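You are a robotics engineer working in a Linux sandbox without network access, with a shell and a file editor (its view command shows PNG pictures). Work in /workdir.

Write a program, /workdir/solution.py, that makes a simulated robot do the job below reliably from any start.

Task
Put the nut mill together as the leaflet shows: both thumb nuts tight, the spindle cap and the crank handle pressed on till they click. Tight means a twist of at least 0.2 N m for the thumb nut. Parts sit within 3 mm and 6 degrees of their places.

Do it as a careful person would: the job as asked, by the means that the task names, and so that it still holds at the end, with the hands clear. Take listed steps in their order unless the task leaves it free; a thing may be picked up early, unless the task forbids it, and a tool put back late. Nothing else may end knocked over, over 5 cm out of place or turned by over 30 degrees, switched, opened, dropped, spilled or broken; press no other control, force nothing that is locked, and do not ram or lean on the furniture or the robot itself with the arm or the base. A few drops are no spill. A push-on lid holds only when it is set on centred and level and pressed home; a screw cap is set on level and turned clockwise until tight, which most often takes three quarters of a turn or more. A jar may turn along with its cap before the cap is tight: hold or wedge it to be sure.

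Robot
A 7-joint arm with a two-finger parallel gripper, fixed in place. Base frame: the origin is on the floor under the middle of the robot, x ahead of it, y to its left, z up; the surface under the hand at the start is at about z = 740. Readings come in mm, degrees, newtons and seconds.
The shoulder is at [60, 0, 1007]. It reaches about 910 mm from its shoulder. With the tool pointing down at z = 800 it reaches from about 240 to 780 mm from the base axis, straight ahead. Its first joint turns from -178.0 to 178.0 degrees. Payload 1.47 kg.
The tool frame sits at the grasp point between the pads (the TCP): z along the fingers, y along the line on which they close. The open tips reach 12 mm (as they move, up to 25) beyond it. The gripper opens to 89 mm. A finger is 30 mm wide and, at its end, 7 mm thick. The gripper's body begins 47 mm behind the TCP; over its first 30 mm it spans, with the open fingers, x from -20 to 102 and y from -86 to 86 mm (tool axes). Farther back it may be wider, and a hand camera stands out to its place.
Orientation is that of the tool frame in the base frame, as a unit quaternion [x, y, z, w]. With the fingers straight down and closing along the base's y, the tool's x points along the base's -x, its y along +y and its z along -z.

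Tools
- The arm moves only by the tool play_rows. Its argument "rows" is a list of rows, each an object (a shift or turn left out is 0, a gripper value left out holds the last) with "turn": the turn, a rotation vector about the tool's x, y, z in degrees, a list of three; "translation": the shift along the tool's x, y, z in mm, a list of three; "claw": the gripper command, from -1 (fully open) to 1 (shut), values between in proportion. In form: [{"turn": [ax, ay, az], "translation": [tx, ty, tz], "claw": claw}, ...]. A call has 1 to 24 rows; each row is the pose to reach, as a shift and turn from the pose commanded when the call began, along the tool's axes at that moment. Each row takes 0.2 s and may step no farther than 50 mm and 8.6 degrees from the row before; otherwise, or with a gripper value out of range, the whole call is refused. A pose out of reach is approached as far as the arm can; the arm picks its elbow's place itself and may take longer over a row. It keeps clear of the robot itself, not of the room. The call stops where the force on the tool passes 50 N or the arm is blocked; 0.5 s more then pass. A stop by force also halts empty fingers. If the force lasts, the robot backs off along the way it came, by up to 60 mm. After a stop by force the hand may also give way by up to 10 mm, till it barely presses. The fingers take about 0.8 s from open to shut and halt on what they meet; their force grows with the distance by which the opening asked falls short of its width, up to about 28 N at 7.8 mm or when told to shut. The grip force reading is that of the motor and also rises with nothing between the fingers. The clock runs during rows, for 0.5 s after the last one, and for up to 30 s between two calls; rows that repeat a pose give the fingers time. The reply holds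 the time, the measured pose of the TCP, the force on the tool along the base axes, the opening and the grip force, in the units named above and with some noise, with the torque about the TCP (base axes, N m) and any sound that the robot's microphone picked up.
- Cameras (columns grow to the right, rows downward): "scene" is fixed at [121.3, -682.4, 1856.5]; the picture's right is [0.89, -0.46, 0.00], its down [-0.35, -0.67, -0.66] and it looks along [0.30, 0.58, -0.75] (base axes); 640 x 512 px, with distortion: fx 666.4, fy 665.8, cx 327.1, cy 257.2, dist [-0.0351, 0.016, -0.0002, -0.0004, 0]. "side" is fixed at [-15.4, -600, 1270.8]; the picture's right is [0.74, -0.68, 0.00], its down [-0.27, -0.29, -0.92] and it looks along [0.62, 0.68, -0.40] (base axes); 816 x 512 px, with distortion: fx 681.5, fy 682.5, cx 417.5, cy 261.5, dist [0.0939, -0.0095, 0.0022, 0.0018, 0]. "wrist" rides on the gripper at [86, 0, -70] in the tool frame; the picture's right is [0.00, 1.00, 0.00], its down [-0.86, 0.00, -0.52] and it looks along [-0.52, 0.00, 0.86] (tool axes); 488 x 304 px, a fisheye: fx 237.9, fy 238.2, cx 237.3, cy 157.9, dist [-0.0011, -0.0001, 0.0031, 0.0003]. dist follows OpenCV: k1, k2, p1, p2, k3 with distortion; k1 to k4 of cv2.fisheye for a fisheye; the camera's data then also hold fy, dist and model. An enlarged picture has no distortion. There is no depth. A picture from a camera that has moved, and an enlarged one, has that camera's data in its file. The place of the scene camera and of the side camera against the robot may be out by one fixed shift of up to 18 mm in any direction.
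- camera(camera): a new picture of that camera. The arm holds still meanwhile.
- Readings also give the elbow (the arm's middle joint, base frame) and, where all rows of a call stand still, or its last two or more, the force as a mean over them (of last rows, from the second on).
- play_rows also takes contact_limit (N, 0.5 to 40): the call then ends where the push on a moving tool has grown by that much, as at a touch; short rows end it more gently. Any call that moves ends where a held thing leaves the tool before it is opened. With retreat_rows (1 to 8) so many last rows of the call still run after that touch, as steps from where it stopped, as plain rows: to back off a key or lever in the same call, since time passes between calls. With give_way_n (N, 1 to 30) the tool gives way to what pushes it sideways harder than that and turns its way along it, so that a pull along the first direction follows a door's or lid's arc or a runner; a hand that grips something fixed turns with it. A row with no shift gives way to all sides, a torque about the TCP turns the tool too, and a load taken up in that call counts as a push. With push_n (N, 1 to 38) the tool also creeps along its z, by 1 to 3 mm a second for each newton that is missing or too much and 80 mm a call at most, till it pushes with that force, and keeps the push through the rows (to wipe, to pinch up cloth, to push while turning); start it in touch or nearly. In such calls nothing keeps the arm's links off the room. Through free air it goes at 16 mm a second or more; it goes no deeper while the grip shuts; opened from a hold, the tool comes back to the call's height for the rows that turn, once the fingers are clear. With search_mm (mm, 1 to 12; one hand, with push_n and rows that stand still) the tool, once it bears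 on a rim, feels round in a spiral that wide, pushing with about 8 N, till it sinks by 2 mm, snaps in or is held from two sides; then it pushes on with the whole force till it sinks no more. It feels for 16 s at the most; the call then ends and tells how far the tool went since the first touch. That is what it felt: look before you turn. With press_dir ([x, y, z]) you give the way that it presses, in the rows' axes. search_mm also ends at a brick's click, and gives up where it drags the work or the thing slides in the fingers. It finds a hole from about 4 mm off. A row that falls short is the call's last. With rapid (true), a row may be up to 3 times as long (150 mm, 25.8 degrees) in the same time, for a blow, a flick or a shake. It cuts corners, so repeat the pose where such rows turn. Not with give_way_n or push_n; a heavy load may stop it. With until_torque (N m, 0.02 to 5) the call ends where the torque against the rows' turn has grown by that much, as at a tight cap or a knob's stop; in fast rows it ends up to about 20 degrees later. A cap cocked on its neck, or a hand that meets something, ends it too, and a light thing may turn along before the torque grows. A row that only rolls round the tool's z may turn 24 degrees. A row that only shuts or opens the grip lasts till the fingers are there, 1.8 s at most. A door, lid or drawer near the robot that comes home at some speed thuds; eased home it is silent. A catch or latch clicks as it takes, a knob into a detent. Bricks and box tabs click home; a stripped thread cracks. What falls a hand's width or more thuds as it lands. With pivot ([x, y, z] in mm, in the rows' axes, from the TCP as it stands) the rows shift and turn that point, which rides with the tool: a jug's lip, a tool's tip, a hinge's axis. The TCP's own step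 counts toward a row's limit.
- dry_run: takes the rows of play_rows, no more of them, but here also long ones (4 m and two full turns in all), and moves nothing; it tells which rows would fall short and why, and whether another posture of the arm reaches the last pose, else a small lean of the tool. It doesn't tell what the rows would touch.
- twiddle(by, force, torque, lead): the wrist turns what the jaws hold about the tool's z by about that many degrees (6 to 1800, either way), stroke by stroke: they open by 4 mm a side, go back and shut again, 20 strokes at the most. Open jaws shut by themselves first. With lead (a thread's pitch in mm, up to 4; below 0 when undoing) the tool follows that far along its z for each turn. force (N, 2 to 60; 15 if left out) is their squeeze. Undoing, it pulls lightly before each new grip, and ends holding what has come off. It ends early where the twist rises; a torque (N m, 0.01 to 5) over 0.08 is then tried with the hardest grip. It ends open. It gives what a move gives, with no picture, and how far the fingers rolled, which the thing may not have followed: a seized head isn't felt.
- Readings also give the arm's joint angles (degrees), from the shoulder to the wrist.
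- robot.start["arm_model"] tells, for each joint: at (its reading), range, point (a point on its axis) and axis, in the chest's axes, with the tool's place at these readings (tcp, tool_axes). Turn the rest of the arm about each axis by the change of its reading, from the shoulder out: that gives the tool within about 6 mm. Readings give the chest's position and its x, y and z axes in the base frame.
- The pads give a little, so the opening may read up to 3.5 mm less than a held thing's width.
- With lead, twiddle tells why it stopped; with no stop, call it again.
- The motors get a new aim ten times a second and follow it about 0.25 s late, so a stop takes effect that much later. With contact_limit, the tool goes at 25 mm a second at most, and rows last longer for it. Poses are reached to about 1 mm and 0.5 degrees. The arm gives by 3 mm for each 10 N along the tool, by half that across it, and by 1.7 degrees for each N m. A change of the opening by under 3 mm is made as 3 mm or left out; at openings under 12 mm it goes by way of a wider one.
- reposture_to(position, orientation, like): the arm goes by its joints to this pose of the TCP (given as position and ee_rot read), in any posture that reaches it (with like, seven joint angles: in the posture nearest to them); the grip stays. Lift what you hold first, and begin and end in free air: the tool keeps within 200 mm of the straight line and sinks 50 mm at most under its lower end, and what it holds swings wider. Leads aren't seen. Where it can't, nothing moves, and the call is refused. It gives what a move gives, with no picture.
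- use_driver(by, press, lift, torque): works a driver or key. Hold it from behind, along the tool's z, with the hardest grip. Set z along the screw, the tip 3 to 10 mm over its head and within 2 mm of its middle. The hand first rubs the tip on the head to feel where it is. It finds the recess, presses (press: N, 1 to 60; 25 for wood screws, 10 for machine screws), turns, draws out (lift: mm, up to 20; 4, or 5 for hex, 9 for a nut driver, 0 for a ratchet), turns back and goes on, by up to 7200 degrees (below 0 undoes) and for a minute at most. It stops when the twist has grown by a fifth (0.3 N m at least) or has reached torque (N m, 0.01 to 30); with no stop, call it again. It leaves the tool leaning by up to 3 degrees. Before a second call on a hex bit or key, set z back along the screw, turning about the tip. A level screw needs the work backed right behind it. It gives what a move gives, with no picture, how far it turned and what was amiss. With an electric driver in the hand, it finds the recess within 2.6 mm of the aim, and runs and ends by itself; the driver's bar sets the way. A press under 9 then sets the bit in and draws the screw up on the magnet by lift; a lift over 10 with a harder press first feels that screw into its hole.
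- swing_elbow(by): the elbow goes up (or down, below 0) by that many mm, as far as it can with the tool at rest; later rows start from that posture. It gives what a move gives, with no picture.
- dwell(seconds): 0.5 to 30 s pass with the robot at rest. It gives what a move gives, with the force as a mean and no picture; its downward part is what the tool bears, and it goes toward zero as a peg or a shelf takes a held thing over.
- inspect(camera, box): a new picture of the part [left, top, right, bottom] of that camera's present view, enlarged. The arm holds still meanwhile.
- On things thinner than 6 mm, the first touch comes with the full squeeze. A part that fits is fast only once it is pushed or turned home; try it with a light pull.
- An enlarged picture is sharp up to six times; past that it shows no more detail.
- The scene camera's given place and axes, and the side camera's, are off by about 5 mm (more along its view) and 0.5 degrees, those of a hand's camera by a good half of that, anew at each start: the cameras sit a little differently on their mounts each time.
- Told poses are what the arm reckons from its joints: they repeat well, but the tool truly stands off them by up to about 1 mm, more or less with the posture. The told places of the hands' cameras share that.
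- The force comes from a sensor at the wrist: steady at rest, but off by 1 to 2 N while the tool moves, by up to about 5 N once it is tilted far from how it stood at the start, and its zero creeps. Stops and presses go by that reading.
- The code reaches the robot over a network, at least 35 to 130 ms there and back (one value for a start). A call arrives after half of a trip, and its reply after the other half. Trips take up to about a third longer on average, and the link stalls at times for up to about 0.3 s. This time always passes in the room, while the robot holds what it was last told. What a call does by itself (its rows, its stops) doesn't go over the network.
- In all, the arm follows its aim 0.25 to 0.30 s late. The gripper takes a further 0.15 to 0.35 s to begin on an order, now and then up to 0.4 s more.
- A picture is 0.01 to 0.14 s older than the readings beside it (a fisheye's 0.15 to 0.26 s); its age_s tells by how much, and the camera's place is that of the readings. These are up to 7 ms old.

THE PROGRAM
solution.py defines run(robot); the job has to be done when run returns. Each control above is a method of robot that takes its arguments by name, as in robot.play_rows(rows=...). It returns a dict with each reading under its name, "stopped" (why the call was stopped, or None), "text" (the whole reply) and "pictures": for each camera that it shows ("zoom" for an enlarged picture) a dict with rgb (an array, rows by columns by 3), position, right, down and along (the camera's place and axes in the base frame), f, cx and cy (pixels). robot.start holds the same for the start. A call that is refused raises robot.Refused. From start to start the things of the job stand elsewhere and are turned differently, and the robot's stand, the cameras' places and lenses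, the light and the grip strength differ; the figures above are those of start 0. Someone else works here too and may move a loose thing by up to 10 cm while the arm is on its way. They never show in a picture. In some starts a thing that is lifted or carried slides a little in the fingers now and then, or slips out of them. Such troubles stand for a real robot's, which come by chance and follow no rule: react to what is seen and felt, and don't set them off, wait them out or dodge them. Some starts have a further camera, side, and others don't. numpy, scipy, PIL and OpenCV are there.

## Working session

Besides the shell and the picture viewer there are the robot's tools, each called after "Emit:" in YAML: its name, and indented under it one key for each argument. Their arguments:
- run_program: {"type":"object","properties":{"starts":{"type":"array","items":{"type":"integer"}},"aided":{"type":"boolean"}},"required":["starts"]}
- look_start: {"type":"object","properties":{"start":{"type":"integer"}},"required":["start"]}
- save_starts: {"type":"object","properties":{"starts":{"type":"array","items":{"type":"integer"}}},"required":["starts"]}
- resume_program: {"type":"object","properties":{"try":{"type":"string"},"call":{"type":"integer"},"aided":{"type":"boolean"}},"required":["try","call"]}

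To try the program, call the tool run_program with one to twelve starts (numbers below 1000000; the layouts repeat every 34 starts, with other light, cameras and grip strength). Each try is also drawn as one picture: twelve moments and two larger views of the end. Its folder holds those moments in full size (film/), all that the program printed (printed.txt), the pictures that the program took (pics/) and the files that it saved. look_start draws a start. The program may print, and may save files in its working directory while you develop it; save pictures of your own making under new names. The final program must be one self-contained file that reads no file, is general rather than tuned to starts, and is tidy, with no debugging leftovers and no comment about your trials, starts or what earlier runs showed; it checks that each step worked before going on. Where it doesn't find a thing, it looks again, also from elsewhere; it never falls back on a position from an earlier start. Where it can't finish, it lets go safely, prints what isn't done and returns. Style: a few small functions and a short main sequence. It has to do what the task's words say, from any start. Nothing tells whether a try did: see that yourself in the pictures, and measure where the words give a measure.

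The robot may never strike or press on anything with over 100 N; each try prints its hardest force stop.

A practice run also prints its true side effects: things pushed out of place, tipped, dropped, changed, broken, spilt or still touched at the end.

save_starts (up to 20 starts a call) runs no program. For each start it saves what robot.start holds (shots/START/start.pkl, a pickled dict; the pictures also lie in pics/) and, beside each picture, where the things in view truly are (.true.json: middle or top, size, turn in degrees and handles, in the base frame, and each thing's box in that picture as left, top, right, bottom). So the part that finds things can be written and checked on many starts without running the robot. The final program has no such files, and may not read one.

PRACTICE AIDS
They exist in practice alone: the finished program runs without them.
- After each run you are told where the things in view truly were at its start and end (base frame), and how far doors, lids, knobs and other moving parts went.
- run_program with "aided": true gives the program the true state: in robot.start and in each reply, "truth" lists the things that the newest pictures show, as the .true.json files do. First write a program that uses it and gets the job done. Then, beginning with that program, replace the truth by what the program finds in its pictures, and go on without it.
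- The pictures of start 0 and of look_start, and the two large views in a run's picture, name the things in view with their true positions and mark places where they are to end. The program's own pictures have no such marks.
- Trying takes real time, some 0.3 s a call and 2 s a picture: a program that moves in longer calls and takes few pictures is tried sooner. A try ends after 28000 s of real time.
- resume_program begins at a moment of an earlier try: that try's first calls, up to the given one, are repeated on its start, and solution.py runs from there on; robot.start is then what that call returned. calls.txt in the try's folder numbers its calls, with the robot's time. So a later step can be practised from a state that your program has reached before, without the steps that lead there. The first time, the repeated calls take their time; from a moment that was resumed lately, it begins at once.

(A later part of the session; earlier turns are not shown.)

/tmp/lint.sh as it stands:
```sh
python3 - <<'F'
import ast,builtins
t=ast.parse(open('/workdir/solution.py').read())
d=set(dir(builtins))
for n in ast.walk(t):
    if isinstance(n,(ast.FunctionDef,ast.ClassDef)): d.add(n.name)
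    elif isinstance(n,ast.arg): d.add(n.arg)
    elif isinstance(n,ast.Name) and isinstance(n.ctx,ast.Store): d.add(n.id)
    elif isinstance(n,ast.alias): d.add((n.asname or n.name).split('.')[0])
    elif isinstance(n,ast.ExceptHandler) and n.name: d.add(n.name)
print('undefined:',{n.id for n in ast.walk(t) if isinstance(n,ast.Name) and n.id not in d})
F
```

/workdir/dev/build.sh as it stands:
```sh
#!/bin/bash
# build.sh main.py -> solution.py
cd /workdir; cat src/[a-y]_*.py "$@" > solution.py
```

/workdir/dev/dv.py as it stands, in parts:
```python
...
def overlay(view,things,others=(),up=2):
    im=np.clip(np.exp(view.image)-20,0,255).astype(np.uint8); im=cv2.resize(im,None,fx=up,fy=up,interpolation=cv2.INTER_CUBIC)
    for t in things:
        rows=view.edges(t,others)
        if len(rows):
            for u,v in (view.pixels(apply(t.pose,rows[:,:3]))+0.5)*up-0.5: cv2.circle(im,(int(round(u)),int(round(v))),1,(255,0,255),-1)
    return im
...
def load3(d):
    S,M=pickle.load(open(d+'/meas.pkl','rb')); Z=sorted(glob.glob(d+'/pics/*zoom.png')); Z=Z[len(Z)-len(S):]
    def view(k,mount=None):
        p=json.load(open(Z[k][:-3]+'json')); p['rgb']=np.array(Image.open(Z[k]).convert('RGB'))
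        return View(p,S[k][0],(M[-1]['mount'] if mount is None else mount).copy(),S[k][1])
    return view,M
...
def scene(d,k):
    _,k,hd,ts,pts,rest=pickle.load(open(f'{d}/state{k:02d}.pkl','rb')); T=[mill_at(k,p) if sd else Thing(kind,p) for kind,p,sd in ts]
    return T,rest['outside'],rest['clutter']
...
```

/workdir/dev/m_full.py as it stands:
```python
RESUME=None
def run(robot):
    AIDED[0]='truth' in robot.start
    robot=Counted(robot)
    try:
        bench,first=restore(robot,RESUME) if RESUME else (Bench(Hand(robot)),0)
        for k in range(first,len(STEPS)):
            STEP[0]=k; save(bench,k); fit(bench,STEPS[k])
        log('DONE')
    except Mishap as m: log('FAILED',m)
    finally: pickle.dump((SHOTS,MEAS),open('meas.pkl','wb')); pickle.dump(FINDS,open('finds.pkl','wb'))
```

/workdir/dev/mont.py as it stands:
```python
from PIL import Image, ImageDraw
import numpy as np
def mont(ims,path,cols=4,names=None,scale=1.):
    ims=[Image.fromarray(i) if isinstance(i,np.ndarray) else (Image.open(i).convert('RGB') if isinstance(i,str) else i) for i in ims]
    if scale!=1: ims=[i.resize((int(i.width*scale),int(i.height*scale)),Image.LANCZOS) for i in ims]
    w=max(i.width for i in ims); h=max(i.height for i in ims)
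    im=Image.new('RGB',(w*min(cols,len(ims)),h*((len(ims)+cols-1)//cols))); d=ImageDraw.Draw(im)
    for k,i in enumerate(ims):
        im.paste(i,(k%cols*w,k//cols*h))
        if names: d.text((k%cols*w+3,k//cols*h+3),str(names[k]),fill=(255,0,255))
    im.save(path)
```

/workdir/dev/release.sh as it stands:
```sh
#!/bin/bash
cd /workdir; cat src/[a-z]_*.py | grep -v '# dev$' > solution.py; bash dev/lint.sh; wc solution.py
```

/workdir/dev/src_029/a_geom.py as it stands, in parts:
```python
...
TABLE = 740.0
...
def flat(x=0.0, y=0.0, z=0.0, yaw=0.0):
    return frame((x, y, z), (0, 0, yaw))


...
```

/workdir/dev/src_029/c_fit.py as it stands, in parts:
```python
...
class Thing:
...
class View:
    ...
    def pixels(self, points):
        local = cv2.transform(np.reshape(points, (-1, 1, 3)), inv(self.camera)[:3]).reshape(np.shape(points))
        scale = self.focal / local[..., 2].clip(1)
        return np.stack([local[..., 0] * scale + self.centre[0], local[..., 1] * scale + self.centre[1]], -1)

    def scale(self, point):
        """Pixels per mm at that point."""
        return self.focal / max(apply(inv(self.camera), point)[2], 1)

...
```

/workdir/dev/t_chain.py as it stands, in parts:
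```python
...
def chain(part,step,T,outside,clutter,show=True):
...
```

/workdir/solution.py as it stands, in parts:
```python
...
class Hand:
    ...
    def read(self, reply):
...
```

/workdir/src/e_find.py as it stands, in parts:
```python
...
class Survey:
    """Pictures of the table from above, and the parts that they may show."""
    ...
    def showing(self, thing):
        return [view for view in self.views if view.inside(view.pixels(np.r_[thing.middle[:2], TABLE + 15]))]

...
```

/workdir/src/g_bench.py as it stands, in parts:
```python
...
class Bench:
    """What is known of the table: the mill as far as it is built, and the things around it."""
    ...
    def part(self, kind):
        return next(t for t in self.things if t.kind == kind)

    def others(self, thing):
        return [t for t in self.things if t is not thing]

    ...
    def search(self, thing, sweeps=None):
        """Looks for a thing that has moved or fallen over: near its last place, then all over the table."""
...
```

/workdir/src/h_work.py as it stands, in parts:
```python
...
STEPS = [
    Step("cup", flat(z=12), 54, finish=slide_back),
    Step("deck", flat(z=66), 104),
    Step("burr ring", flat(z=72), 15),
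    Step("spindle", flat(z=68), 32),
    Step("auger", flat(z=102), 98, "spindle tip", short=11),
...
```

View /tmp/a.png

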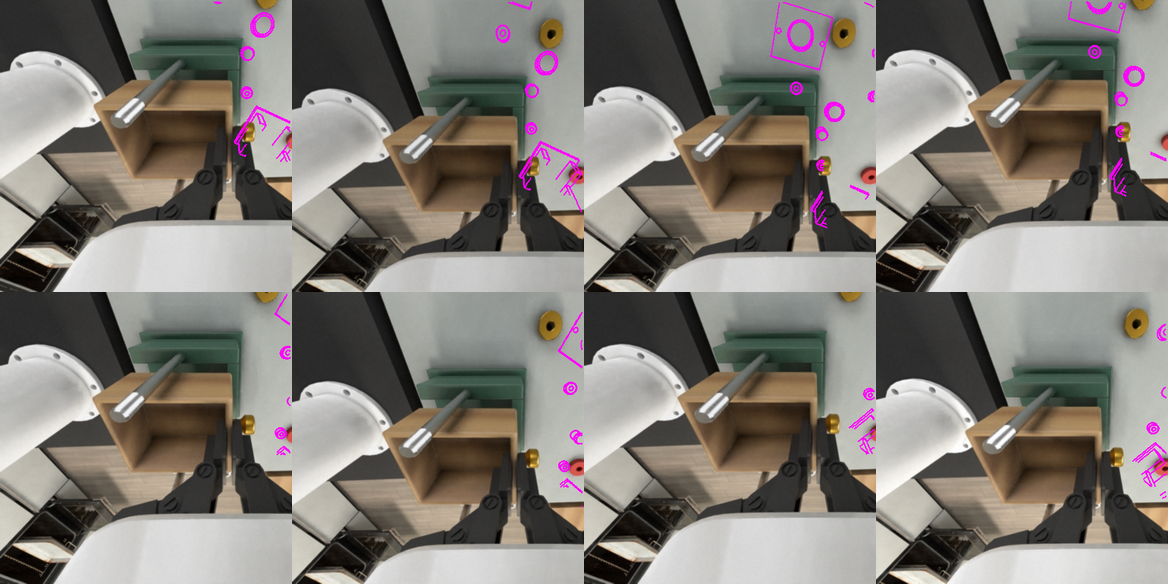

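```bash
cd /workdir; cat > dev/t_y.py <<'E'
from dv import *
import dv, types
d='runs/029_start19'; view,M=load3(d)
T,o,c=scene(d,2); sv=Survey([view(k) for k in range(63,71)])
dv.sweep=lambda h,p:sv; dv.close_up=lambda h,t:sv; dv.log=lambda *a:print(*a) if a[0]=='find' else 0; dv.FINDS=[]; dv.STEP=[0]
b=Bench.__new__(Bench); b.things=T; b.mill=T[0]; b.outside=o; b.clutter=c; b.failed=[]; b.hand=types.SimpleNamespace(load=None)
r=b.part('burr ring'); cl=b.part('collar'); print(cl.place)
b.search(r); print(r.place,cl.place)
from t_chain import chain
print(chain(r,STEPS[2],b.others(r),o,c))
mont([overlay(v,[r,cl],up=1) for v in sv.showing(r)],'/tmp/a.png',4,scale=0.7)
E
python3 dev/t_y.py
```

```text
[468.14  45.09 740.  ]
find burr ring | 0.59 0.00 [457.  25.] up | 0.36 0.00 [464.  30.] 160 | 0.36 0.00 [464.  30.] 160 | 0.30 0.02 [464.  31.] 167
find burr ring | 0.59 0.00 [458.  24.] up | 0.32 0.04 [463.  31.] 164 | 0.31 0.04 [464.  31.] 164 | 0.31 0.00 [452.  22.] 111
find collar | 0.76 0.00 [469.  56.] up | 0.24 0.09 [463.  52.] -96 | 0.23 0.00 [468.  56.] 97 | 0.21 0.12 [463.  53.] -94
find collar | 0.78 0.00 [470.  56.] up | 0.28 0.00 [468.  55.] 97 | 0.23 0.15 [461.  52.] -97 | 0.22 0.15 [477.  47.] 4
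[457.5  24.5 740. ] [469.5  56.  740. ]
(True, ['SEAT 7'])
```

View /tmp/a.png

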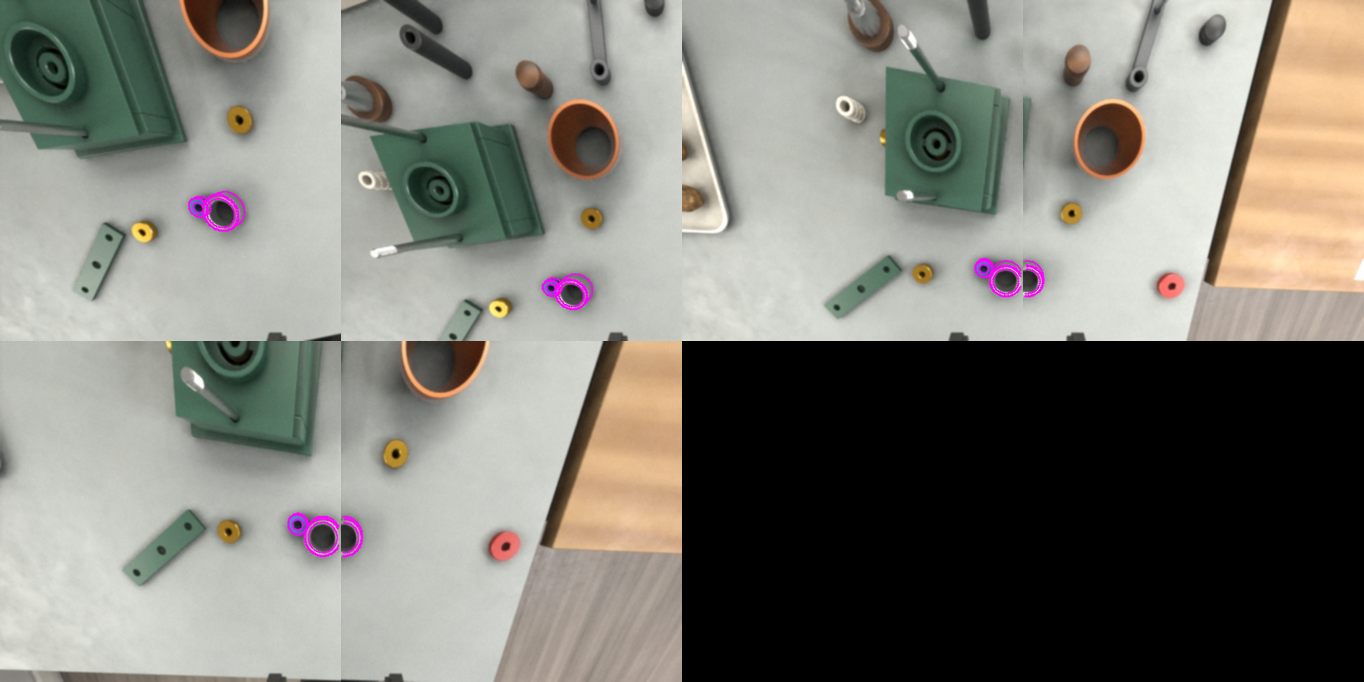

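```bash
cd /workdir; cat > dev/t_y.py <<'E'
from dv import *
d='runs/029_start19'; view,M=load3(d)
T,o,c=scene(d,2); r=[t for t in T if t.kind=='burr ring'][0]
def crop(v,t,n=280):
    u=v.pixels(t.middle); s=v.scale(t.middle)*36
    im=np.clip(np.exp(v.image)-20,0,255).astype(np.uint8)
    return cv2.warpAffine(im,np.array([[n/2/s,0,n/2-u[0]*n/2/s],[0,n/2/s,n/2-u[1]*n/2/s]]),(n,n),flags=cv2.INTER_CUBIC)
f=Thing('burr ring',flat(457.5,24.5,TABLE))
A=Survey([view(k) for k in range(32)]).showing(r)[:5]; B=Survey([view(k) for k in list(range(63,71))+list(range(71,103))]).showing(f)
B=sorted(B,key=lambda v:-v.scale(f.middle))
C=[view(m['shot']) for m in M if m['kind']=='burr ring']
mont([crop(v,r) for v in A]+[crop(v,f) for v in B[:10]]+[crop(v,r) for v in C[1:4]],'/tmp/a.png',5)
E
python3 dev/t_y.py
```

```text
(no output)
```

View /tmp/a.png

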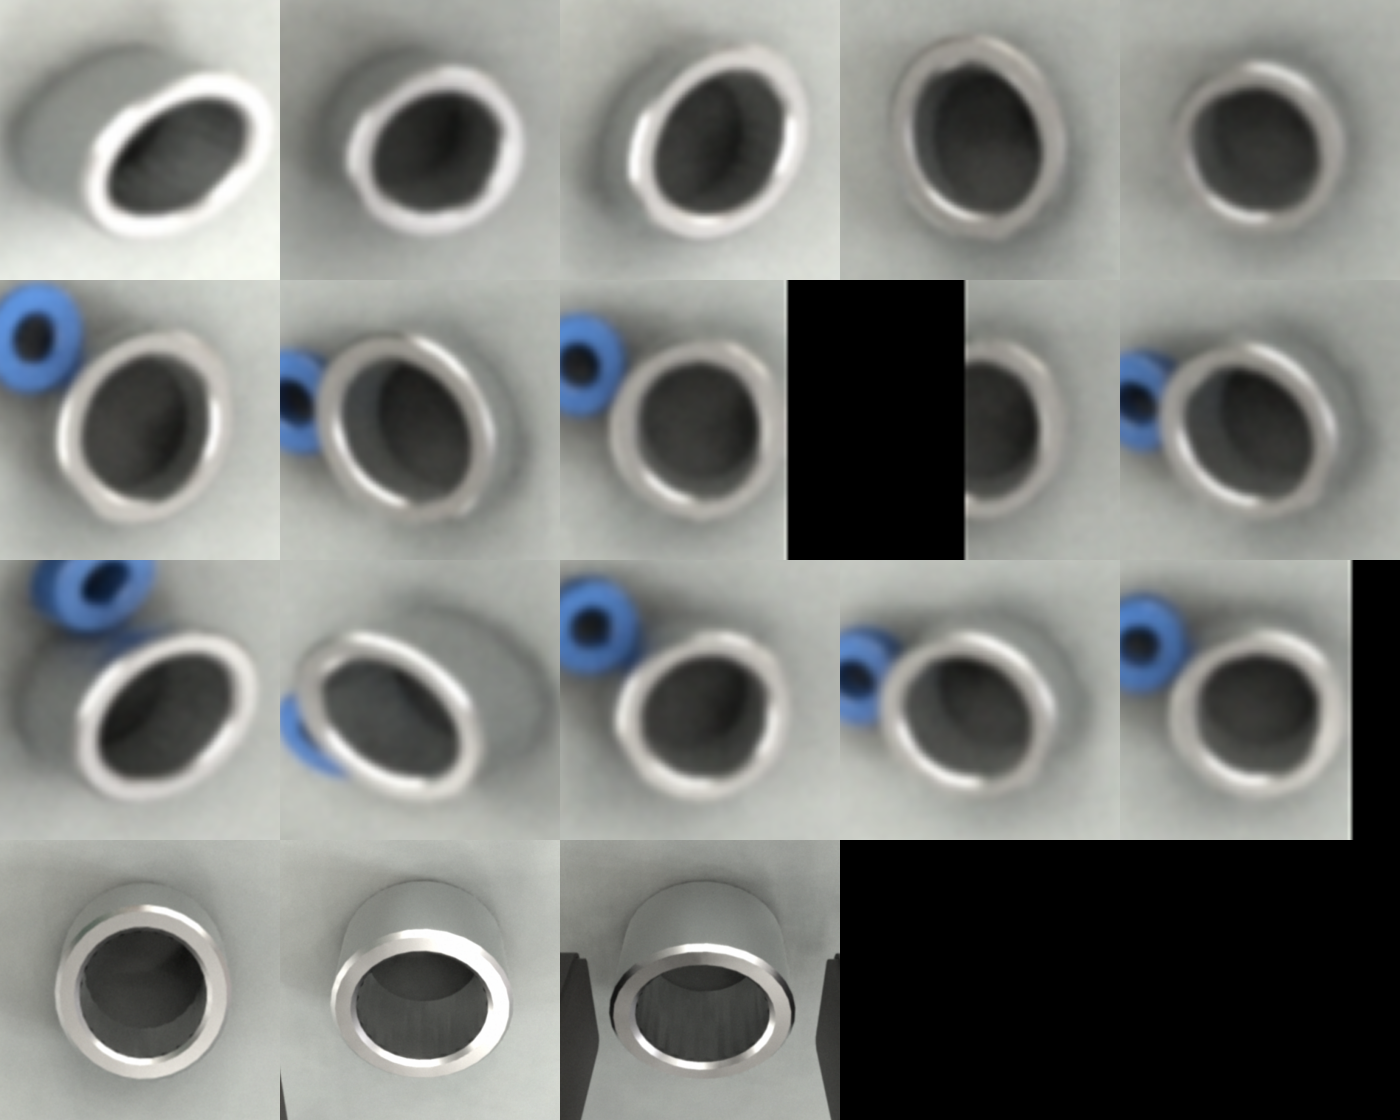

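```bash
cd /workdir; bash dev/release.sh; bash dev/build.sh dev/common.py dev/m_full.py; cp -r src dev/src_030; python3 -c "import ast;ast.parse(open('solution.py').read())"
```

```text
undefined: set()
 1509  8813 71207 solution.py
```

Emit:
run_program:
  starts: [56,52,24,25,26,27,28,29,30,31,32,33]
  aided: false

```text
start 56: the program ran to its end; ended at 388 s after 218 calls; force stops 0; side effects: none; picture: runs/030_start56/film.png
truly, at the start (base frame, mm): nut mill base middle [273.0, 3.0, 825.0], turned -93.0 degrees; meal cup middle [428.0, 253.0, 764.0], turned 3.0 degrees; mill deck middle [637.0, 288.0, 750.0], turned -81.0 degrees; burr ring middle [519.0, 148.0, 754.0], turned 79.0 degrees; burr spindle middle [678.0, 114.0, 813.0], turned -118.0 degrees; feed auger middle [306.0, -190.0, 756.0], turned 105.0 degrees; copper hopper middle [680.0, -164.0, 766.0], turned -95.0 degrees; spacer sleeve middle [725.0, 35.0, 777.0], turned -90.0 degrees; spacer sleeve middle [725.0, -37.0, 777.0], turned -91.0 degrees; mill bridge middle [570.0, -33.0, 744.0], turned -124.0 degrees; blue thrust collar middle [593.0, 71.0, 746.0], turned 141.0 degrees; red setting ring middle [441.0, -115.0, 745.0], turned -73.0 degrees; mill crank middle [677.0, 20.0, 756.0], turned -109.0 degrees; thumb nut middle [369.0, 110.0, 747.0], turned 45.0 degrees; thumb nut middle [534.0, 256.0, 747.0], turned -127.0 degrees; spindle cap middle [576.0, -213.0, 749.0], turned -68.0 degrees
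truly, at the end (base frame, mm): nut mill base middle [273.0, 3.0, 825.0], turned -93.0 degrees; meal cup middle [428.0, 253.0, 764.0], turned 3.0 degrees; mill deck middle [637.0, 288.0, 750.0], turned -81.0 degrees; burr ring middle [519.0, 148.0, 754.0], turned 79.0 degrees; burr spindle middle [678.0, 114.0, 813.0], turned -118.0 degrees; feed auger middle [306.0, -190.0, 756.0], turned 105.0 degrees; copper hopper middle [680.0, -164.0, 766.0], turned -95.0 degrees; spacer sleeve middle [725.0, 35.0, 777.0], turned -90.0 degrees; spacer sleeve middle [725.0, -37.0, 777.0], turned -91.0 degrees; mill bridge middle [570.0, -33.0, 744.0], turned -124.0 degrees; blue thrust collar middle [593.0, 71.0, 746.0], turned 141.0 degrees; red setting ring middle [441.0, -115.0, 745.0], turned -73.0 degrees; mill crank middle [677.0, 20.0, 756.0], turned -109.0 degrees; thumb nut middle [369.0, 110.0, 747.0], turned 45.0 degrees; thumb nut middle [534.0, 256.0, 747.0], turned -127.0 degrees; spindle cap middle [576.0, -213.0, 749.0], turned -68.0 degrees
the cup cannot be gripped where it is; looking again
the cup cannot be gripped where it is; looking again
the cup cannot be gripped where it is; looking again
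the cup cannot be gripped where it is; looking again
the cup cannot be gripped where it is; looking again
the cup cannot be gripped where it is; looking again
the cup cannot be gripped where it is; looking again
the cup cannot be gripped where it is; looking again
the cup cannot be gripped where it is; looking again
the cup cannot be gripped where it is; looking again
the cup cannot be gripped where it is; looking again
the cup cannot be gripped where it is; looking again
FAILED the cup could not be fitted

start 52: the program ran to its end; ended at 1197 s after 567 calls; force stops 0; side effects: none; picture: runs/030_start52/film.png
truly, at the start (base frame, mm): nut mill base middle [559.0, 172.0, 825.0], turned -99.0 degrees; meal cup middle [414.0, 359.0, 764.0], turned 110.0 degrees; mill deck middle [706.0, 355.0, 750.0], turned -117.0 degrees; burr ring middle [392.0, -62.0, 754.0], turned -150.0 degrees; burr spindle middle [764.0, 198.0, 813.0], turned -100.0 degrees; feed auger middle [508.0, 55.0, 756.0], turned -160.0 degrees; copper hopper middle [836.0, -111.0, 766.0], turned 89.0 degrees; spacer sleeve middle [772.0, 86.0, 777.0], turned -95.0 degrees; spacer sleeve middle [676.0, -44.0, 777.0], turned -62.0 degrees; mill bridge middle [703.0, 137.0, 744.0], turned -90.0 degrees; blue thrust collar middle [401.0, 109.0, 746.0], turned 36.0 degrees; red setting ring middle [757.0, -75.0, 745.0], turned 67.0 degrees; mill crank middle [579.0, -39.0, 756.0], turned 122.0 degrees; thumb nut middle [581.0, 47.0, 747.0], turned -70.0 degrees; thumb nut middle [661.0, 5.0, 747.0], turned 123.0 degrees; spindle cap middle [633.0, 59.0, 749.0], turned 145.0 degrees
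truly, at the end (base frame, mm): nut mill base middle [559.0, 172.0, 825.0], turned -99.0 degrees; meal cup middle [548.0, 174.0, 776.0], turned -100.0 degrees; mill deck middle [559.0, 171.0, 816.0], turned -100.0 degrees; burr ring middle [560.0, 172.0, 826.0], turned -99.0 degrees; burr spindle middle [560.0, 171.0, 874.0], turned -99.0 degrees; feed auger middle [560.0, 171.0, 857.0], turned -167.0 degrees; copper hopper middle [559.0, 173.0, 853.0], turned 108.0 degrees; spacer sleeve middle [551.0, 122.0, 849.0], turned -90.0 degrees; spacer sleeve middle [567.0, 221.0, 849.0], turned -13.0 degrees; mill bridge middle [559.0, 171.0, 890.0], turned -100.0 degrees; blue thrust collar middle [560.0, 171.0, 900.0], turned 57.0 degrees; red setting ring middle [560.0, 170.0, 912.0], turned 131.0 degrees; mill crank middle [555.0, 138.0, 932.0], turned -99.0 degrees; thumb nut middle [567.0, 221.0, 901.0], turned 88.0 degrees; thumb nut middle [551.0, 123.0, 901.0], turned -137.0 degrees; spindle cap middle [560.0, 171.0, 943.0], turned -139.0 degrees
the deck has moved; looking again
DONE

start 24: the program ran to its end; ended at 1402 s after 661 calls; force stops 0; side effects: none; picture: runs/030_start24/film.png
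truly, at the start (base frame, mm): nut mill base middle [563.0, 148.0, 825.0], turned -93.0 degrees; meal cup middle [494.0, 309.0, 764.0], turned -87.0 degrees; mill deck middle [718.0, 293.0, 750.0], turned -90.0 degrees; burr ring middle [581.0, -118.0, 754.0], turned 78.0 degrees; burr spindle middle [753.0, 180.0, 813.0], turned -84.0 degrees; feed auger middle [637.0, -87.0, 756.0], turned -15.0 degrees; copper hopper middle [788.0, -100.0, 766.0], turned -84.0 degrees; spacer sleeve middle [701.0, 138.0, 777.0], turned -98.0 degrees; spacer sleeve middle [775.0, -8.0, 777.0], turned -87.0 degrees; mill bridge middle [704.0, 40.0, 744.0], turned -117.0 degrees; blue thrust collar middle [418.0, 25.0, 746.0], turned -64.0 degrees; red setting ring middle [453.0, -59.0, 745.0], turned -24.0 degrees; mill crank middle [575.0, -220.0, 756.0], turned 111.0 degrees; thumb nut middle [576.0, -37.0, 747.0], turned 126.0 degrees; thumb nut middle [481.0, 45.0, 747.0], turned 72.0 degrees; spindle cap middle [576.0, 13.0, 749.0], turned -145.0 degrees
truly, at the end (base frame, mm): nut mill base middle [563.0, 148.0, 825.0], turned -93.0 degrees; meal cup middle [552.0, 149.0, 776.0], turned -93.0 degrees; mill deck middle [563.0, 148.0, 816.0], turned -93.0 degrees; burr ring middle [563.0, 148.0, 826.0], turned 115.0 degrees; burr spindle middle [563.0, 148.0, 874.0], turned -95.0 degrees; feed auger middle [563.0, 148.0, 857.0], turned 23.0 degrees; copper hopper middle [564.0, 148.0, 853.0], turned -19.0 degrees; spacer sleeve middle [559.0, 98.0, 849.0], turned -56.0 degrees; spacer sleeve middle [566.0, 198.0, 849.0], turned -15.0 degrees; mill bridge middle [563.0, 148.0, 890.0], turned -93.0 degrees; blue thrust collar middle [563.0, 148.0, 900.0], turned 23.0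 degrees; red setting ring middle [564.0, 148.0, 912.0], turned -6.0 degrees; mill crank middle [561.0, 115.0, 932.0], turned -95.0 degrees; thumb nut middle [560.0, 98.0, 901.0], turned -100.0 degrees; thumb nut middle [565.0, 198.0, 901.0], turned -120.0 degrees; spindle cap middle [564.0, 148.0, 943.0], turned 88.0 degrees
the burr ring has moved; looking again
the part has slipped out of the fingers; looking again
the part has slipped out of the fingers; looking again
the part has slipped out of the fingers; looking again
DONE

start 25: the program ran to its end; ended at 1457 s after 661 calls; force stops 0; side effects: none; picture: runs/030_start25/film.png
truly, at the start (base frame, mm): nut mill base middle [524.0, 103.0, 825.0], turned -92.0 degrees; meal cup middle [360.0, 313.0, 764.0], turned -84.0 degrees; mill deck middle [609.0, 277.0, 750.0], turned -103.0 degrees; burr ring middle [374.0, -25.0, 754.0], turned -158.0 degrees; burr spindle middle [717.0, 258.0, 813.0], turned -73.0 degrees; feed auger middle [436.0, -33.0, 756.0], turned 123.0 degrees; copper hopper middle [652.0, -166.0, 766.0], turned 175.0 degrees; spacer sleeve middle [730.0, 123.0, 777.0], turned -66.0 degrees; spacer sleeve middle [702.0, -25.0, 777.0], turned -61.0 degrees; mill bridge middle [644.0, 53.0, 744.0], turned -104.0 degrees; blue thrust collar middle [668.0, -71.0, 746.0], turned 137.0 degrees; red setting ring middle [558.0, -135.0, 745.0], turned -48.0 degrees; mill crank middle [561.0, -48.0, 756.0], turned -88.0 degrees; thumb nut middle [475.0, 204.0, 747.0], turned 6.0 degrees; thumb nut middle [365.0, 83.0, 747.0], turned 136.0 degrees; spindle cap middle [477.0, -169.0, 749.0], turned -33.0 degrees
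truly, at the end (base frame, mm): nut mill base middle [524.0, 103.0, 825.0], turned -92.0 degrees; meal cup middle [513.0, 104.0, 776.0], turned -92.0 degrees; mill deck middle [523.0, 103.0, 816.0], turned -92.0 degrees; burr ring middle [524.0, 103.0, 826.0], turned -115.0 degrees; burr spindle middle [524.0, 103.0, 874.0], turned -93.0 degrees; feed auger middle [524.0, 103.0, 857.0], turned 132.0 degrees; copper hopper middle [524.0, 103.0, 853.0], turned -126.0 degrees; spacer sleeve middle [523.0, 53.0, 849.0], turned -68.0 degrees; spacer sleeve middle [527.0, 153.0, 849.0], turned 12.0 degrees; mill bridge middle [524.0, 103.0, 890.0], turned 88.0 degrees; blue thrust collar middle [525.0, 102.0, 900.0], turned -136.0 degrees; red setting ring middle [525.0, 102.0, 912.0], turned 99.0 degrees; mill crank middle [524.0, 69.0, 932.0], turned -93.0 degrees; thumb nut middle [526.0, 153.0, 901.0], turned -37.0 degrees; thumb nut middle [522.0, 53.0, 901.0], turned 134.0 degrees; spindle cap middle [525.0, 102.0, 943.0], turned -11.0 degrees
the part has slipped out of the fingers; looking again
the part has slipped out of the fingers; looking again
DONE

start 26: the program ran to its end; ended at 2596 s after 1381 calls; force stops 0; side effects: none; picture: runs/030_start26/film.png
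truly, at the start (base frame, mm): nut mill base middle [655.0, -18.0, 825.0], turned 3.0 degrees; meal cup middle [569.0, 202.0, 764.0], turned 173.0 degrees; mill deck middle [735.0, 197.0, 750.0], turned 2.0 degrees; burr ring middle [505.0, 84.0, 754.0], turned -78.0 degrees; burr spindle middle [761.0, 82.0, 813.0], turned -93.0 degrees; feed auger middle [520.0, -7.0, 756.0], turned -54.0 degrees; copper hopper middle [824.0, -237.0, 766.0], turned -166.0 degrees; spacer sleeve middle [838.0, 44.0, 777.0], turned -92.0 degrees; spacer sleeve middle [699.0, -116.0, 777.0], turned -119.0 degrees; mill bridge middle [770.0, -83.0, 744.0], turned -81.0 degrees; blue thrust collar middle [484.0, -276.0, 746.0], turned 132.0 degrees; red setting ring middle [567.0, -132.0, 745.0], turned 81.0 degrees; mill crank middle [642.0, -190.0, 756.0], turned -75.0 degrees; thumb nut middle [526.0, -75.0, 747.0], turned 1.0 degrees; thumb nut middle [675.0, 92.0, 747.0], turned 12.0 degrees; spindle cap middle [667.0, -286.0, 749.0], turned 120.0 degrees
truly, at the end (base frame, mm): nut mill base middle [655.0, -18.0, 825.0], turned 3.0 degrees; meal cup middle [655.0, -29.0, 776.0], turned 3.0 degrees; mill deck middle [655.0, -18.0, 816.0], turned 3.0 degrees; burr ring middle [654.0, -18.0, 826.0], turned -90.0 degrees; burr spindle middle [655.0, -18.0, 874.0], turned -90.0 degrees; feed auger middle [654.0, -18.0, 857.0], turned -97.0 degrees; copper hopper middle [654.0, -17.0, 853.0], turned -142.0 degrees; spacer sleeve middle [705.0, -16.0, 849.0], turned 165.0 degrees; spacer sleeve middle [605.0, -21.0, 849.0], turned -100.0 degrees; mill bridge middle [654.0, -18.0, 890.0], turned 3.0 degrees; blue thrust collar middle [654.0, -19.0, 900.0], turned 166.0 degrees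; red setting ring middle [654.0, -19.0, 912.0], turned 70.0 degrees; mill crank middle [688.0, -17.0, 932.0], turned 3.0 degrees; thumb nut middle [705.0, -16.0, 901.0], turned 66.0 degrees; thumb nut middle [605.0, -20.0, 901.0], turned -92.0 degrees; spindle cap middle [655.0, -18.0, 943.0], turned 138.0 degrees
the part has slipped out of the fingers; looking again
the part has slipped out of the fingers; looking again
the nut cannot be gripped where it is; looking again
the nut cannot be gripped where it is; looking again
the nut cannot be gripped where it is; looking again
the nut cannot be gripped where it is; looking again
the nut cannot be gripped where it is; looking again
the nut cannot be gripped where it is; looking again
the nut cannot be gripped where it is; looking again
the nut cannot be gripped where it is; looking again
the arm does not get there; looking again
the arm does not get there; looking again
the arm does not get there; looking again
the part has slipped out of the fingers; looking again
the arm does not get there; looking again
the arm does not get there; looking again
the arm does not get there; looking again
the arm does not get there; looking again
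the arm does not get there; looking again
the arm does not get there; looking again
the arm does not get there; looking again
the arm does not get there; looking again
FAILED the handle could not be fitted

start 27: the program ran to its end; ended at 1180 s after 541 calls; force stops 0; side effects: none; picture: runs/030_start27/film.png
truly, at the start (base frame, mm): nut mill base middle [541.0, 56.0, 825.0], turned -90.0 degrees; meal cup middle [447.0, 248.0, 764.0], turned -95.0 degrees; mill deck middle [668.0, 238.0, 750.0], turned 171.0 degrees; burr ring middle [343.0, -58.0, 754.0], turned 152.0 degrees; burr spindle middle [713.0, 88.0, 813.0], turned -86.0 degrees; feed auger middle [459.0, -135.0, 756.0], turned -137.0 degrees; copper hopper middle [704.0, -214.0, 766.0], turned -73.0 degrees; spacer sleeve middle [660.0, -16.0, 777.0], turned -74.0 degrees; spacer sleeve middle [637.0, 47.0, 777.0], turned -93.0 degrees; mill bridge middle [563.0, -198.0, 744.0], turned 38.0 degrees; blue thrust collar middle [373.0, 20.0, 746.0], turned -83.0 degrees; red setting ring middle [288.0, -155.0, 745.0], turned 143.0 degrees; mill crank middle [401.0, 117.0, 756.0], turned -77.0 degrees; thumb nut middle [543.0, 192.0, 747.0], turned -53.0 degrees; thumb nut middle [426.0, 27.0, 747.0], turned 90.0 degrees; spindle cap middle [578.0, -119.0, 749.0], turned 7.0 degrees
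truly, at the end (base frame, mm): nut mill base middle [541.0, 56.0, 825.0], turned -89.0 degrees; meal cup middle [529.0, 55.0, 776.0], turned -90.0 degrees; mill deck middle [540.0, 56.0, 816.0], turned 90.0 degrees; burr ring middle [540.0, 56.0, 826.0], turned -147.0 degrees; burr spindle middle [540.0, 56.0, 874.0], turned -90.0 degrees; feed auger middle [540.0, 56.0, 857.0], turned -129.0 degrees; copper hopper middle [539.0, 56.0, 853.0], turned -11.0 degrees; spacer sleeve middle [541.0, 7.0, 849.0], turned -13.0 degrees; spacer sleeve middle [539.0, 106.0, 849.0], turned -33.0 degrees; mill bridge middle [540.0, 55.0, 890.0], turned 91.0 degrees; blue thrust collar middle [540.0, 55.0, 900.0], turned 40.0 degrees; red setting ring middle [540.0, 55.0, 912.0], turned -128.0 degrees; mill crank middle [540.0, 22.0, 932.0], turned -90.0 degrees; thumb nut middle [540.0, 106.0, 901.0], turned -83.0 degrees; thumb nut middle [541.0, 6.0, 901.0], turned -57.0 degrees; spindle cap middle [540.0, 55.0, 943.0], turned 30.0 degrees
DONE

start 28: the program ran to its end; ended at 1195 s after 561 calls; force stops 0; side effects: none; picture: runs/030_start28/film.png
truly, at the start (base frame, mm): nut mill base middle [564.0, 175.0, 825.0], turned -96.0 degrees; meal cup middle [514.0, 330.0, 764.0], turned -74.0 degrees; mill deck middle [728.0, 345.0, 750.0], turned -81.0 degrees; burr ring middle [757.0, 142.0, 754.0], turned -110.0 degrees; burr spindle middle [769.0, 234.0, 813.0], turned -90.0 degrees; feed auger middle [491.0, 21.0, 756.0], turned -90.0 degrees; copper hopper middle [724.0, -87.0, 766.0], turned -24.0 degrees; spacer sleeve middle [787.0, 80.0, 777.0], turned -86.0 degrees; spacer sleeve middle [764.0, 7.0, 777.0], turned -79.0 degrees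; mill bridge middle [686.0, 156.0, 744.0], turned 80.0 degrees; blue thrust collar middle [540.0, -131.0, 746.0], turned 81.0 degrees; red setting ring middle [438.0, -20.0, 745.0], turned -39.0 degrees; mill crank middle [396.0, 59.0, 756.0], turned -27.0 degrees; thumb nut middle [644.0, 25.0, 747.0], turned -25.0 degrees; thumb nut middle [431.0, 190.0, 747.0], turned 156.0 degrees; spindle cap middle [568.0, -18.0, 749.0], turned -55.0 degrees
truly, at the end (base frame, mm): nut mill base middle [564.0, 175.0, 825.0], turned -96.0 degrees; meal cup middle [550.0, 177.0, 776.0], turned -96.0 degrees; mill deck middle [565.0, 175.0, 816.0], turned -96.0 degrees; burr ring middle [565.0, 175.0, 826.0], turned -25.0 degrees; burr spindle middle [565.0, 176.0, 874.0], turned -94.0 degrees; feed auger middle [565.0, 175.0, 857.0], turned -79.0 degrees; copper hopper middle [565.0, 176.0, 853.0], turned 15.0 degrees; spacer sleeve middle [559.0, 126.0, 849.0], turned -62.0 degrees; spacer sleeve middle [569.0, 226.0, 849.0], turned 18.0 degrees; mill bridge middle [565.0, 176.0, 890.0], turned 85.0 degrees; blue thrust collar middle [565.0, 175.0, 900.0], turned -179.0 degrees; red setting ring middle [565.0, 175.0, 912.0], turned 62.0 degrees; mill crank middle [563.0, 142.0, 932.0], turned -94.0 degrees; thumb nut middle [559.0, 126.0, 901.0], turned 21.0 degrees; thumb nut middle [569.0, 225.0, 901.0], turned 163.0 degrees; spindle cap middle [565.0, 176.0, 943.0], turned -28.0 degrees
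DONE

start 29: the program ran to its end; ended at 1175 s after 545 calls; force stops 0; side effects: none; picture: runs/030_start29/film.png
truly, at the start (base frame, mm): nut mill base middle [604.0, 93.0, 825.0], turned -91.0 degrees; meal cup middle [565.0, 260.0, 764.0], turned -90.0 degrees; mill deck middle [704.0, 261.0, 750.0], turned -167.0 degrees; burr ring middle [364.0, -32.0, 754.0], turned -49.0 degrees; burr spindle middle [768.0, 141.0, 813.0], turned -77.0 degrees; feed auger middle [475.0, -70.0, 756.0], turned 139.0 degrees; copper hopper middle [738.0, -208.0, 766.0], turned 106.0 degrees; spacer sleeve middle [642.0, -12.0, 777.0], turned -72.0 degrees; spacer sleeve middle [770.0, -1.0, 777.0], turned -78.0 degrees; mill bridge middle [712.0, 31.0, 744.0], turned -92.0 degrees; blue thrust collar middle [580.0, -158.0, 746.0], turned -91.0 degrees; red setting ring middle [520.0, -160.0, 745.0], turned -97.0 degrees; mill crank middle [686.0, -91.0, 756.0], turned 166.0 degrees; thumb nut middle [466.0, 229.0, 747.0], turned 20.0 degrees; thumb nut middle [418.0, 123.0, 747.0], turned -126.0 degrees; spindle cap middle [660.0, -169.0, 749.0], turned 137.0 degrees
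truly, at the end (base frame, mm): nut mill base middle [604.0, 93.0, 825.0], turned -91.0 degrees; meal cup middle [593.0, 93.0, 776.0], turned -90.0 degrees; mill deck middle [604.0, 92.0, 816.0], turned -91.0 degrees; burr ring middle [604.0, 93.0, 826.0], turned -5.0 degrees; burr spindle middle [604.0, 92.0, 874.0], turned -92.0 degrees; feed auger middle [604.0, 93.0, 857.0], turned 173.0 degrees; copper hopper middle [604.0, 92.0, 853.0], turned 167.0 degrees; spacer sleeve middle [606.0, 143.0, 849.0], turned 2.0 degrees; spacer sleeve middle [604.0, 43.0, 849.0], turned 25.0 degrees; mill bridge middle [605.0, 93.0, 890.0], turned -91.0 degrees; blue thrust collar middle [605.0, 92.0, 900.0], turned 14.0 degrees; red setting ring middle [605.0, 92.0, 912.0], turned -22.0 degrees; mill crank middle [604.0, 59.0, 932.0], turned -92.0 degrees; thumb nut middle [605.0, 143.0, 901.0], turned 49.0 degrees; thumb nut middle [603.0, 43.0, 901.0], turned -93.0 degrees; spindle cap middle [605.0, 92.0, 943.0], turned 168.0 degrees
DONE

start 30: the program ran to its end; ended at 1144 s after 542 calls; force stops 0; side effects: none; picture: runs/030_start30/film.png
truly, at the start (base frame, mm): nut mill base middle [594.0, 138.0, 825.0], turned -95.0 degrees; meal cup middle [422.0, 239.0, 764.0], turned -152.0 degrees; mill deck middle [715.0, 296.0, 750.0], turned -81.0 degrees; burr ring middle [444.0, -14.0, 754.0], turned 153.0 degrees; burr spindle middle [775.0, 132.0, 813.0], turned -87.0 degrees; feed auger middle [446.0, 144.0, 756.0], turned 177.0 degrees; copper hopper middle [615.0, -170.0, 766.0], turned -179.0 degrees; spacer sleeve middle [697.0, -32.0, 777.0], turned -75.0 degrees; spacer sleeve middle [765.0, -76.0, 777.0], turned -89.0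 degrees; mill bridge middle [709.0, 102.0, 744.0], turned -89.0 degrees; blue thrust collar middle [475.0, -82.0, 746.0], turned -73.0 degrees; red setting ring middle [705.0, -177.0, 745.0], turned -25.0 degrees; mill crank middle [639.0, -40.0, 756.0], turned -66.0 degrees; thumb nut middle [615.0, 296.0, 747.0], turned -24.0 degrees; thumb nut middle [531.0, 334.0, 747.0], turned -83.0 degrees; spindle cap middle [398.0, 76.0, 749.0], turned -135.0 degrees
truly, at the end (base frame, mm): nut mill base middle [593.0, 138.0, 825.0], turned -95.0 degrees; meal cup middle [582.0, 139.0, 776.0], turned -95.0 degrees; mill deck middle [593.0, 137.0, 816.0], turned -95.0 degrees; burr ring middle [593.0, 138.0, 826.0], turned -152.0 degrees; burr spindle middle [593.0, 137.0, 874.0], turned -96.0 degrees; feed auger middle [593.0, 137.0, 857.0], turned 169.0 degrees; copper hopper middle [592.0, 138.0, 853.0], turned -125.0 degrees; spacer sleeve middle [589.0, 88.0, 849.0], turned -35.0 degrees; spacer sleeve middle [598.0, 187.0, 849.0], turned 11.0 degrees; mill bridge middle [592.0, 137.0, 890.0], turned -95.0 degrees; blue thrust collar middle [593.0, 137.0, 900.0], turned 27.0 degrees; red setting ring middle [593.0, 136.0, 912.0], turned 43.0 degrees; mill crank middle [590.0, 103.0, 932.0], turned -96.0 degrees; thumb nut middle [589.0, 88.0, 901.0], turned -15.0 degrees; thumb nut middle [598.0, 188.0, 901.0], turned -52.0 degrees; spindle cap middle [593.0, 136.0, 943.0], turned -128.0 degrees
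DONE

start 31: the program ran to its end; ended at 66 s after 55 calls; force stops 0; side effects: none; picture: runs/030_start31/film.png
truly, at the start (base frame, mm): nut mill base middle [700.0, 92.0, 825.0], turned -135.0 degrees; meal cup middle [812.0, 211.0, 764.0], turned 141.0 degrees; mill deck middle [918.0, 135.0, 750.0], turned -137.0 degrees; burr ring middle [644.0, 236.0, 754.0], turned 129.0 degrees; burr spindle middle [881.0, 13.0, 813.0], turned -143.0 degrees; feed auger middle [553.0, -115.0, 756.0], turned 60.0 degrees; copper hopper middle [697.0, -205.0, 766.0], turned -153.0 degrees; spacer sleeve middle [777.0, 41.0, 777.0], turned -139.0 degrees; spacer sleeve middle [750.0, -148.0, 777.0], turned -132.0 degrees; mill bridge middle [738.0, -47.0, 744.0], turned -138.0 degrees; blue thrust collar middle [509.0, -148.0, 746.0], turned 160.0 degrees; red setting ring middle [499.0, -33.0, 745.0], turned -176.0 degrees; mill crank middle [481.0, 99.0, 756.0], turned -49.0 degrees; thumb nut middle [677.0, -31.0, 747.0], turned -168.0 degrees; thumb nut middle [552.0, 54.0, 747.0], turned -46.0 degrees; spindle cap middle [384.0, 103.0, 749.0], turned 82.0 degrees
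truly, at the end (base frame, mm): nut mill base middle [700.0, 92.0, 825.0], turned -135.0 degrees; meal cup middle [812.0, 211.0, 764.0], turned 141.0 degrees; mill deck middle [918.0, 135.0, 750.0], turned -137.0 degrees; burr ring middle [644.0, 236.0, 754.0], turned 129.0 degrees; burr spindle middle [881.0, 13.0, 813.0], turned -143.0 degrees; feed auger middle [553.0, -115.0, 756.0], turned 60.0 degrees; copper hopper middle [697.0, -205.0, 766.0], turned -153.0 degrees; spacer sleeve middle [777.0, 41.0, 777.0], turned -139.0 degrees; spacer sleeve middle [750.0, -148.0, 777.0], turned -132.0 degrees; mill bridge middle [738.0, -47.0, 744.0], turned -138.0 degrees; blue thrust collar middle [509.0, -148.0, 746.0], turned 160.0 degrees; red setting ring middle [499.0, -33.0, 745.0], turned -176.0 degrees; mill crank middle [481.0, 99.0, 756.0], turned -49.0 degrees; thumb nut middle [677.0, -31.0, 747.0], turned -168.0 degrees; thumb nut middle [552.0, 54.0, 747.0], turned -46.0 degrees; spindle cap middle [384.0, 103.0, 749.0], turned 82.0 degrees
FAILED the arm does not get there

start 32: the program ran to its end; ended at 1363 s after 631 calls; force stops 0; side effects: none; picture: runs/030_start32/film.png
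truly, at the start (base frame, mm): nut mill base middle [502.0, 18.0, 825.0], turned -83.0 degrees; meal cup middle [442.0, 204.0, 764.0], turned -88.0 degrees; mill deck middle [680.0, 208.0, 750.0], turned -99.0 degrees; burr ring middle [303.0, 80.0, 754.0], turned 82.0 degrees; burr spindle middle [689.0, 93.0, 813.0], turned -97.0 degrees; feed auger middle [484.0, -145.0, 756.0], turned 46.0 degrees; copper hopper middle [644.0, -250.0, 766.0], turned -112.0 degrees; spacer sleeve middle [638.0, -157.0, 777.0], turned -83.0 degrees; spacer sleeve middle [704.0, -137.0, 777.0], turned -104.0 degrees; mill bridge middle [675.0, -26.0, 744.0], turned -81.0 degrees; blue thrust collar middle [487.0, -292.0, 746.0], turned -158.0 degrees; red setting ring middle [526.0, -233.0, 745.0], turned 96.0 degrees; mill crank middle [403.0, -236.0, 756.0], turned 64.0 degrees; thumb nut middle [588.0, -147.0, 747.0], turned -126.0 degrees; thumb nut middle [344.0, -118.0, 747.0], turned 8.0 degrees; spindle cap middle [456.0, -101.0, 749.0], turned 164.0 degrees
truly, at the end (base frame, mm): nut mill base middle [502.0, 18.0, 825.0], turned -83.0 degrees; meal cup middle [491.0, 17.0, 776.0], turned -83.0 degrees; mill deck middle [502.0, 18.0, 816.0], turned -83.0 degrees; burr ring middle [503.0, 18.0, 826.0], turned -4.0 degrees; burr spindle middle [503.0, 18.0, 874.0], turned -114.0 degrees; feed auger middle [502.0, 18.0, 857.0], turned 106.0 degrees; copper hopper middle [503.0, 18.0, 853.0], turned -135.0 degrees; spacer sleeve middle [508.0, -31.0, 849.0], turned -126.0 degrees; spacer sleeve middle [496.0, 68.0, 849.0], turned -21.0 degrees; mill bridge middle [502.0, 18.0, 890.0], turned -83.0 degrees; blue thrust collar middle [503.0, 18.0, 900.0], turned 138.0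 degrees; red setting ring middle [503.0, 17.0, 912.0], turned 75.0 degrees; mill crank middle [507.0, -15.0, 932.0], turned -84.0 degrees; thumb nut middle [496.0, 68.0, 901.0], turned 15.0 degrees; thumb nut middle [508.0, -31.0, 901.0], turned -80.0 degrees; spindle cap middle [503.0, 17.0, 943.0], turned -107.0 degrees
the part has slipped out of the fingers; looking again
the part has slipped out of the fingers; looking again
the part has slipped out of the fingers; looking again
DONE

start 33: the program ran to its end; ended at 1182 s after 539 calls; force stops 0; side effects: none; picture: runs/030_start33/film.png
truly, at the start (base frame, mm): nut mill base middle [537.0, 82.0, 825.0], turned -92.0 degrees; meal cup middle [504.0, 309.0, 764.0], turned -75.0 degrees; mill deck middle [651.0, 293.0, 750.0], turned -85.0 degrees; burr ring middle [596.0, -156.0, 754.0], turned -178.0 degrees; burr spindle middle [673.0, 178.0, 813.0], turned -101.0 degrees; feed auger middle [432.0, 155.0, 756.0], turned -25.0 degrees; copper hopper middle [682.0, -172.0, 766.0], turned -178.0 degrees; spacer sleeve middle [733.0, 92.0, 777.0], turned -84.0 degrees; spacer sleeve middle [704.0, -86.0, 777.0], turned -64.0 degrees; mill bridge middle [665.0, 70.0, 744.0], turned -89.0 degrees; blue thrust collar middle [530.0, -81.0, 746.0], turned -9.0 degrees; red setting ring middle [474.0, -120.0, 745.0], turned -111.0 degrees; mill crank middle [453.0, -66.0, 756.0], turned 173.0 degrees; thumb nut middle [366.0, 105.0, 747.0], turned -91.0 degrees; thumb nut middle [575.0, 191.0, 747.0], turned -179.0 degrees; spindle cap middle [373.0, 175.0, 749.0], turned -157.0 degrees
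truly, at the end (base frame, mm): nut mill base middle [536.0, 83.0, 825.0], turned -92.0 degrees; meal cup middle [525.0, 83.0, 776.0], turned -92.0 degrees; mill deck middle [536.0, 83.0, 816.0], turned -92.0 degrees; burr ring middle [536.0, 82.0, 826.0], turned -121.0 degrees; burr spindle middle [536.0, 82.0, 874.0], turned -122.0 degrees; feed auger middle [536.0, 83.0, 857.0], turned -33.0 degrees; copper hopper middle [535.0, 82.0, 853.0], turned -121.0 degrees; spacer sleeve middle [538.0, 132.0, 849.0], turned -86.0 degrees; spacer sleeve middle [534.0, 32.0, 849.0], turned 9.0 degrees; mill bridge middle [536.0, 82.0, 890.0], turned -92.0 degrees; blue thrust collar middle [536.0, 82.0, 900.0], turned 77.0 degrees; red setting ring middle [537.0, 81.0, 912.0], turned 37.0 degrees; mill crank middle [535.0, 48.0, 932.0], turned -92.0 degrees; thumb nut middle [535.0, 33.0, 901.0], turned -78.0 degrees; thumb nut middle [538.0, 132.0, 901.0], turned 150.0 degrees; spindle cap middle [537.0, 81.0, 943.0], turned -177.0 degrees
DONE
```

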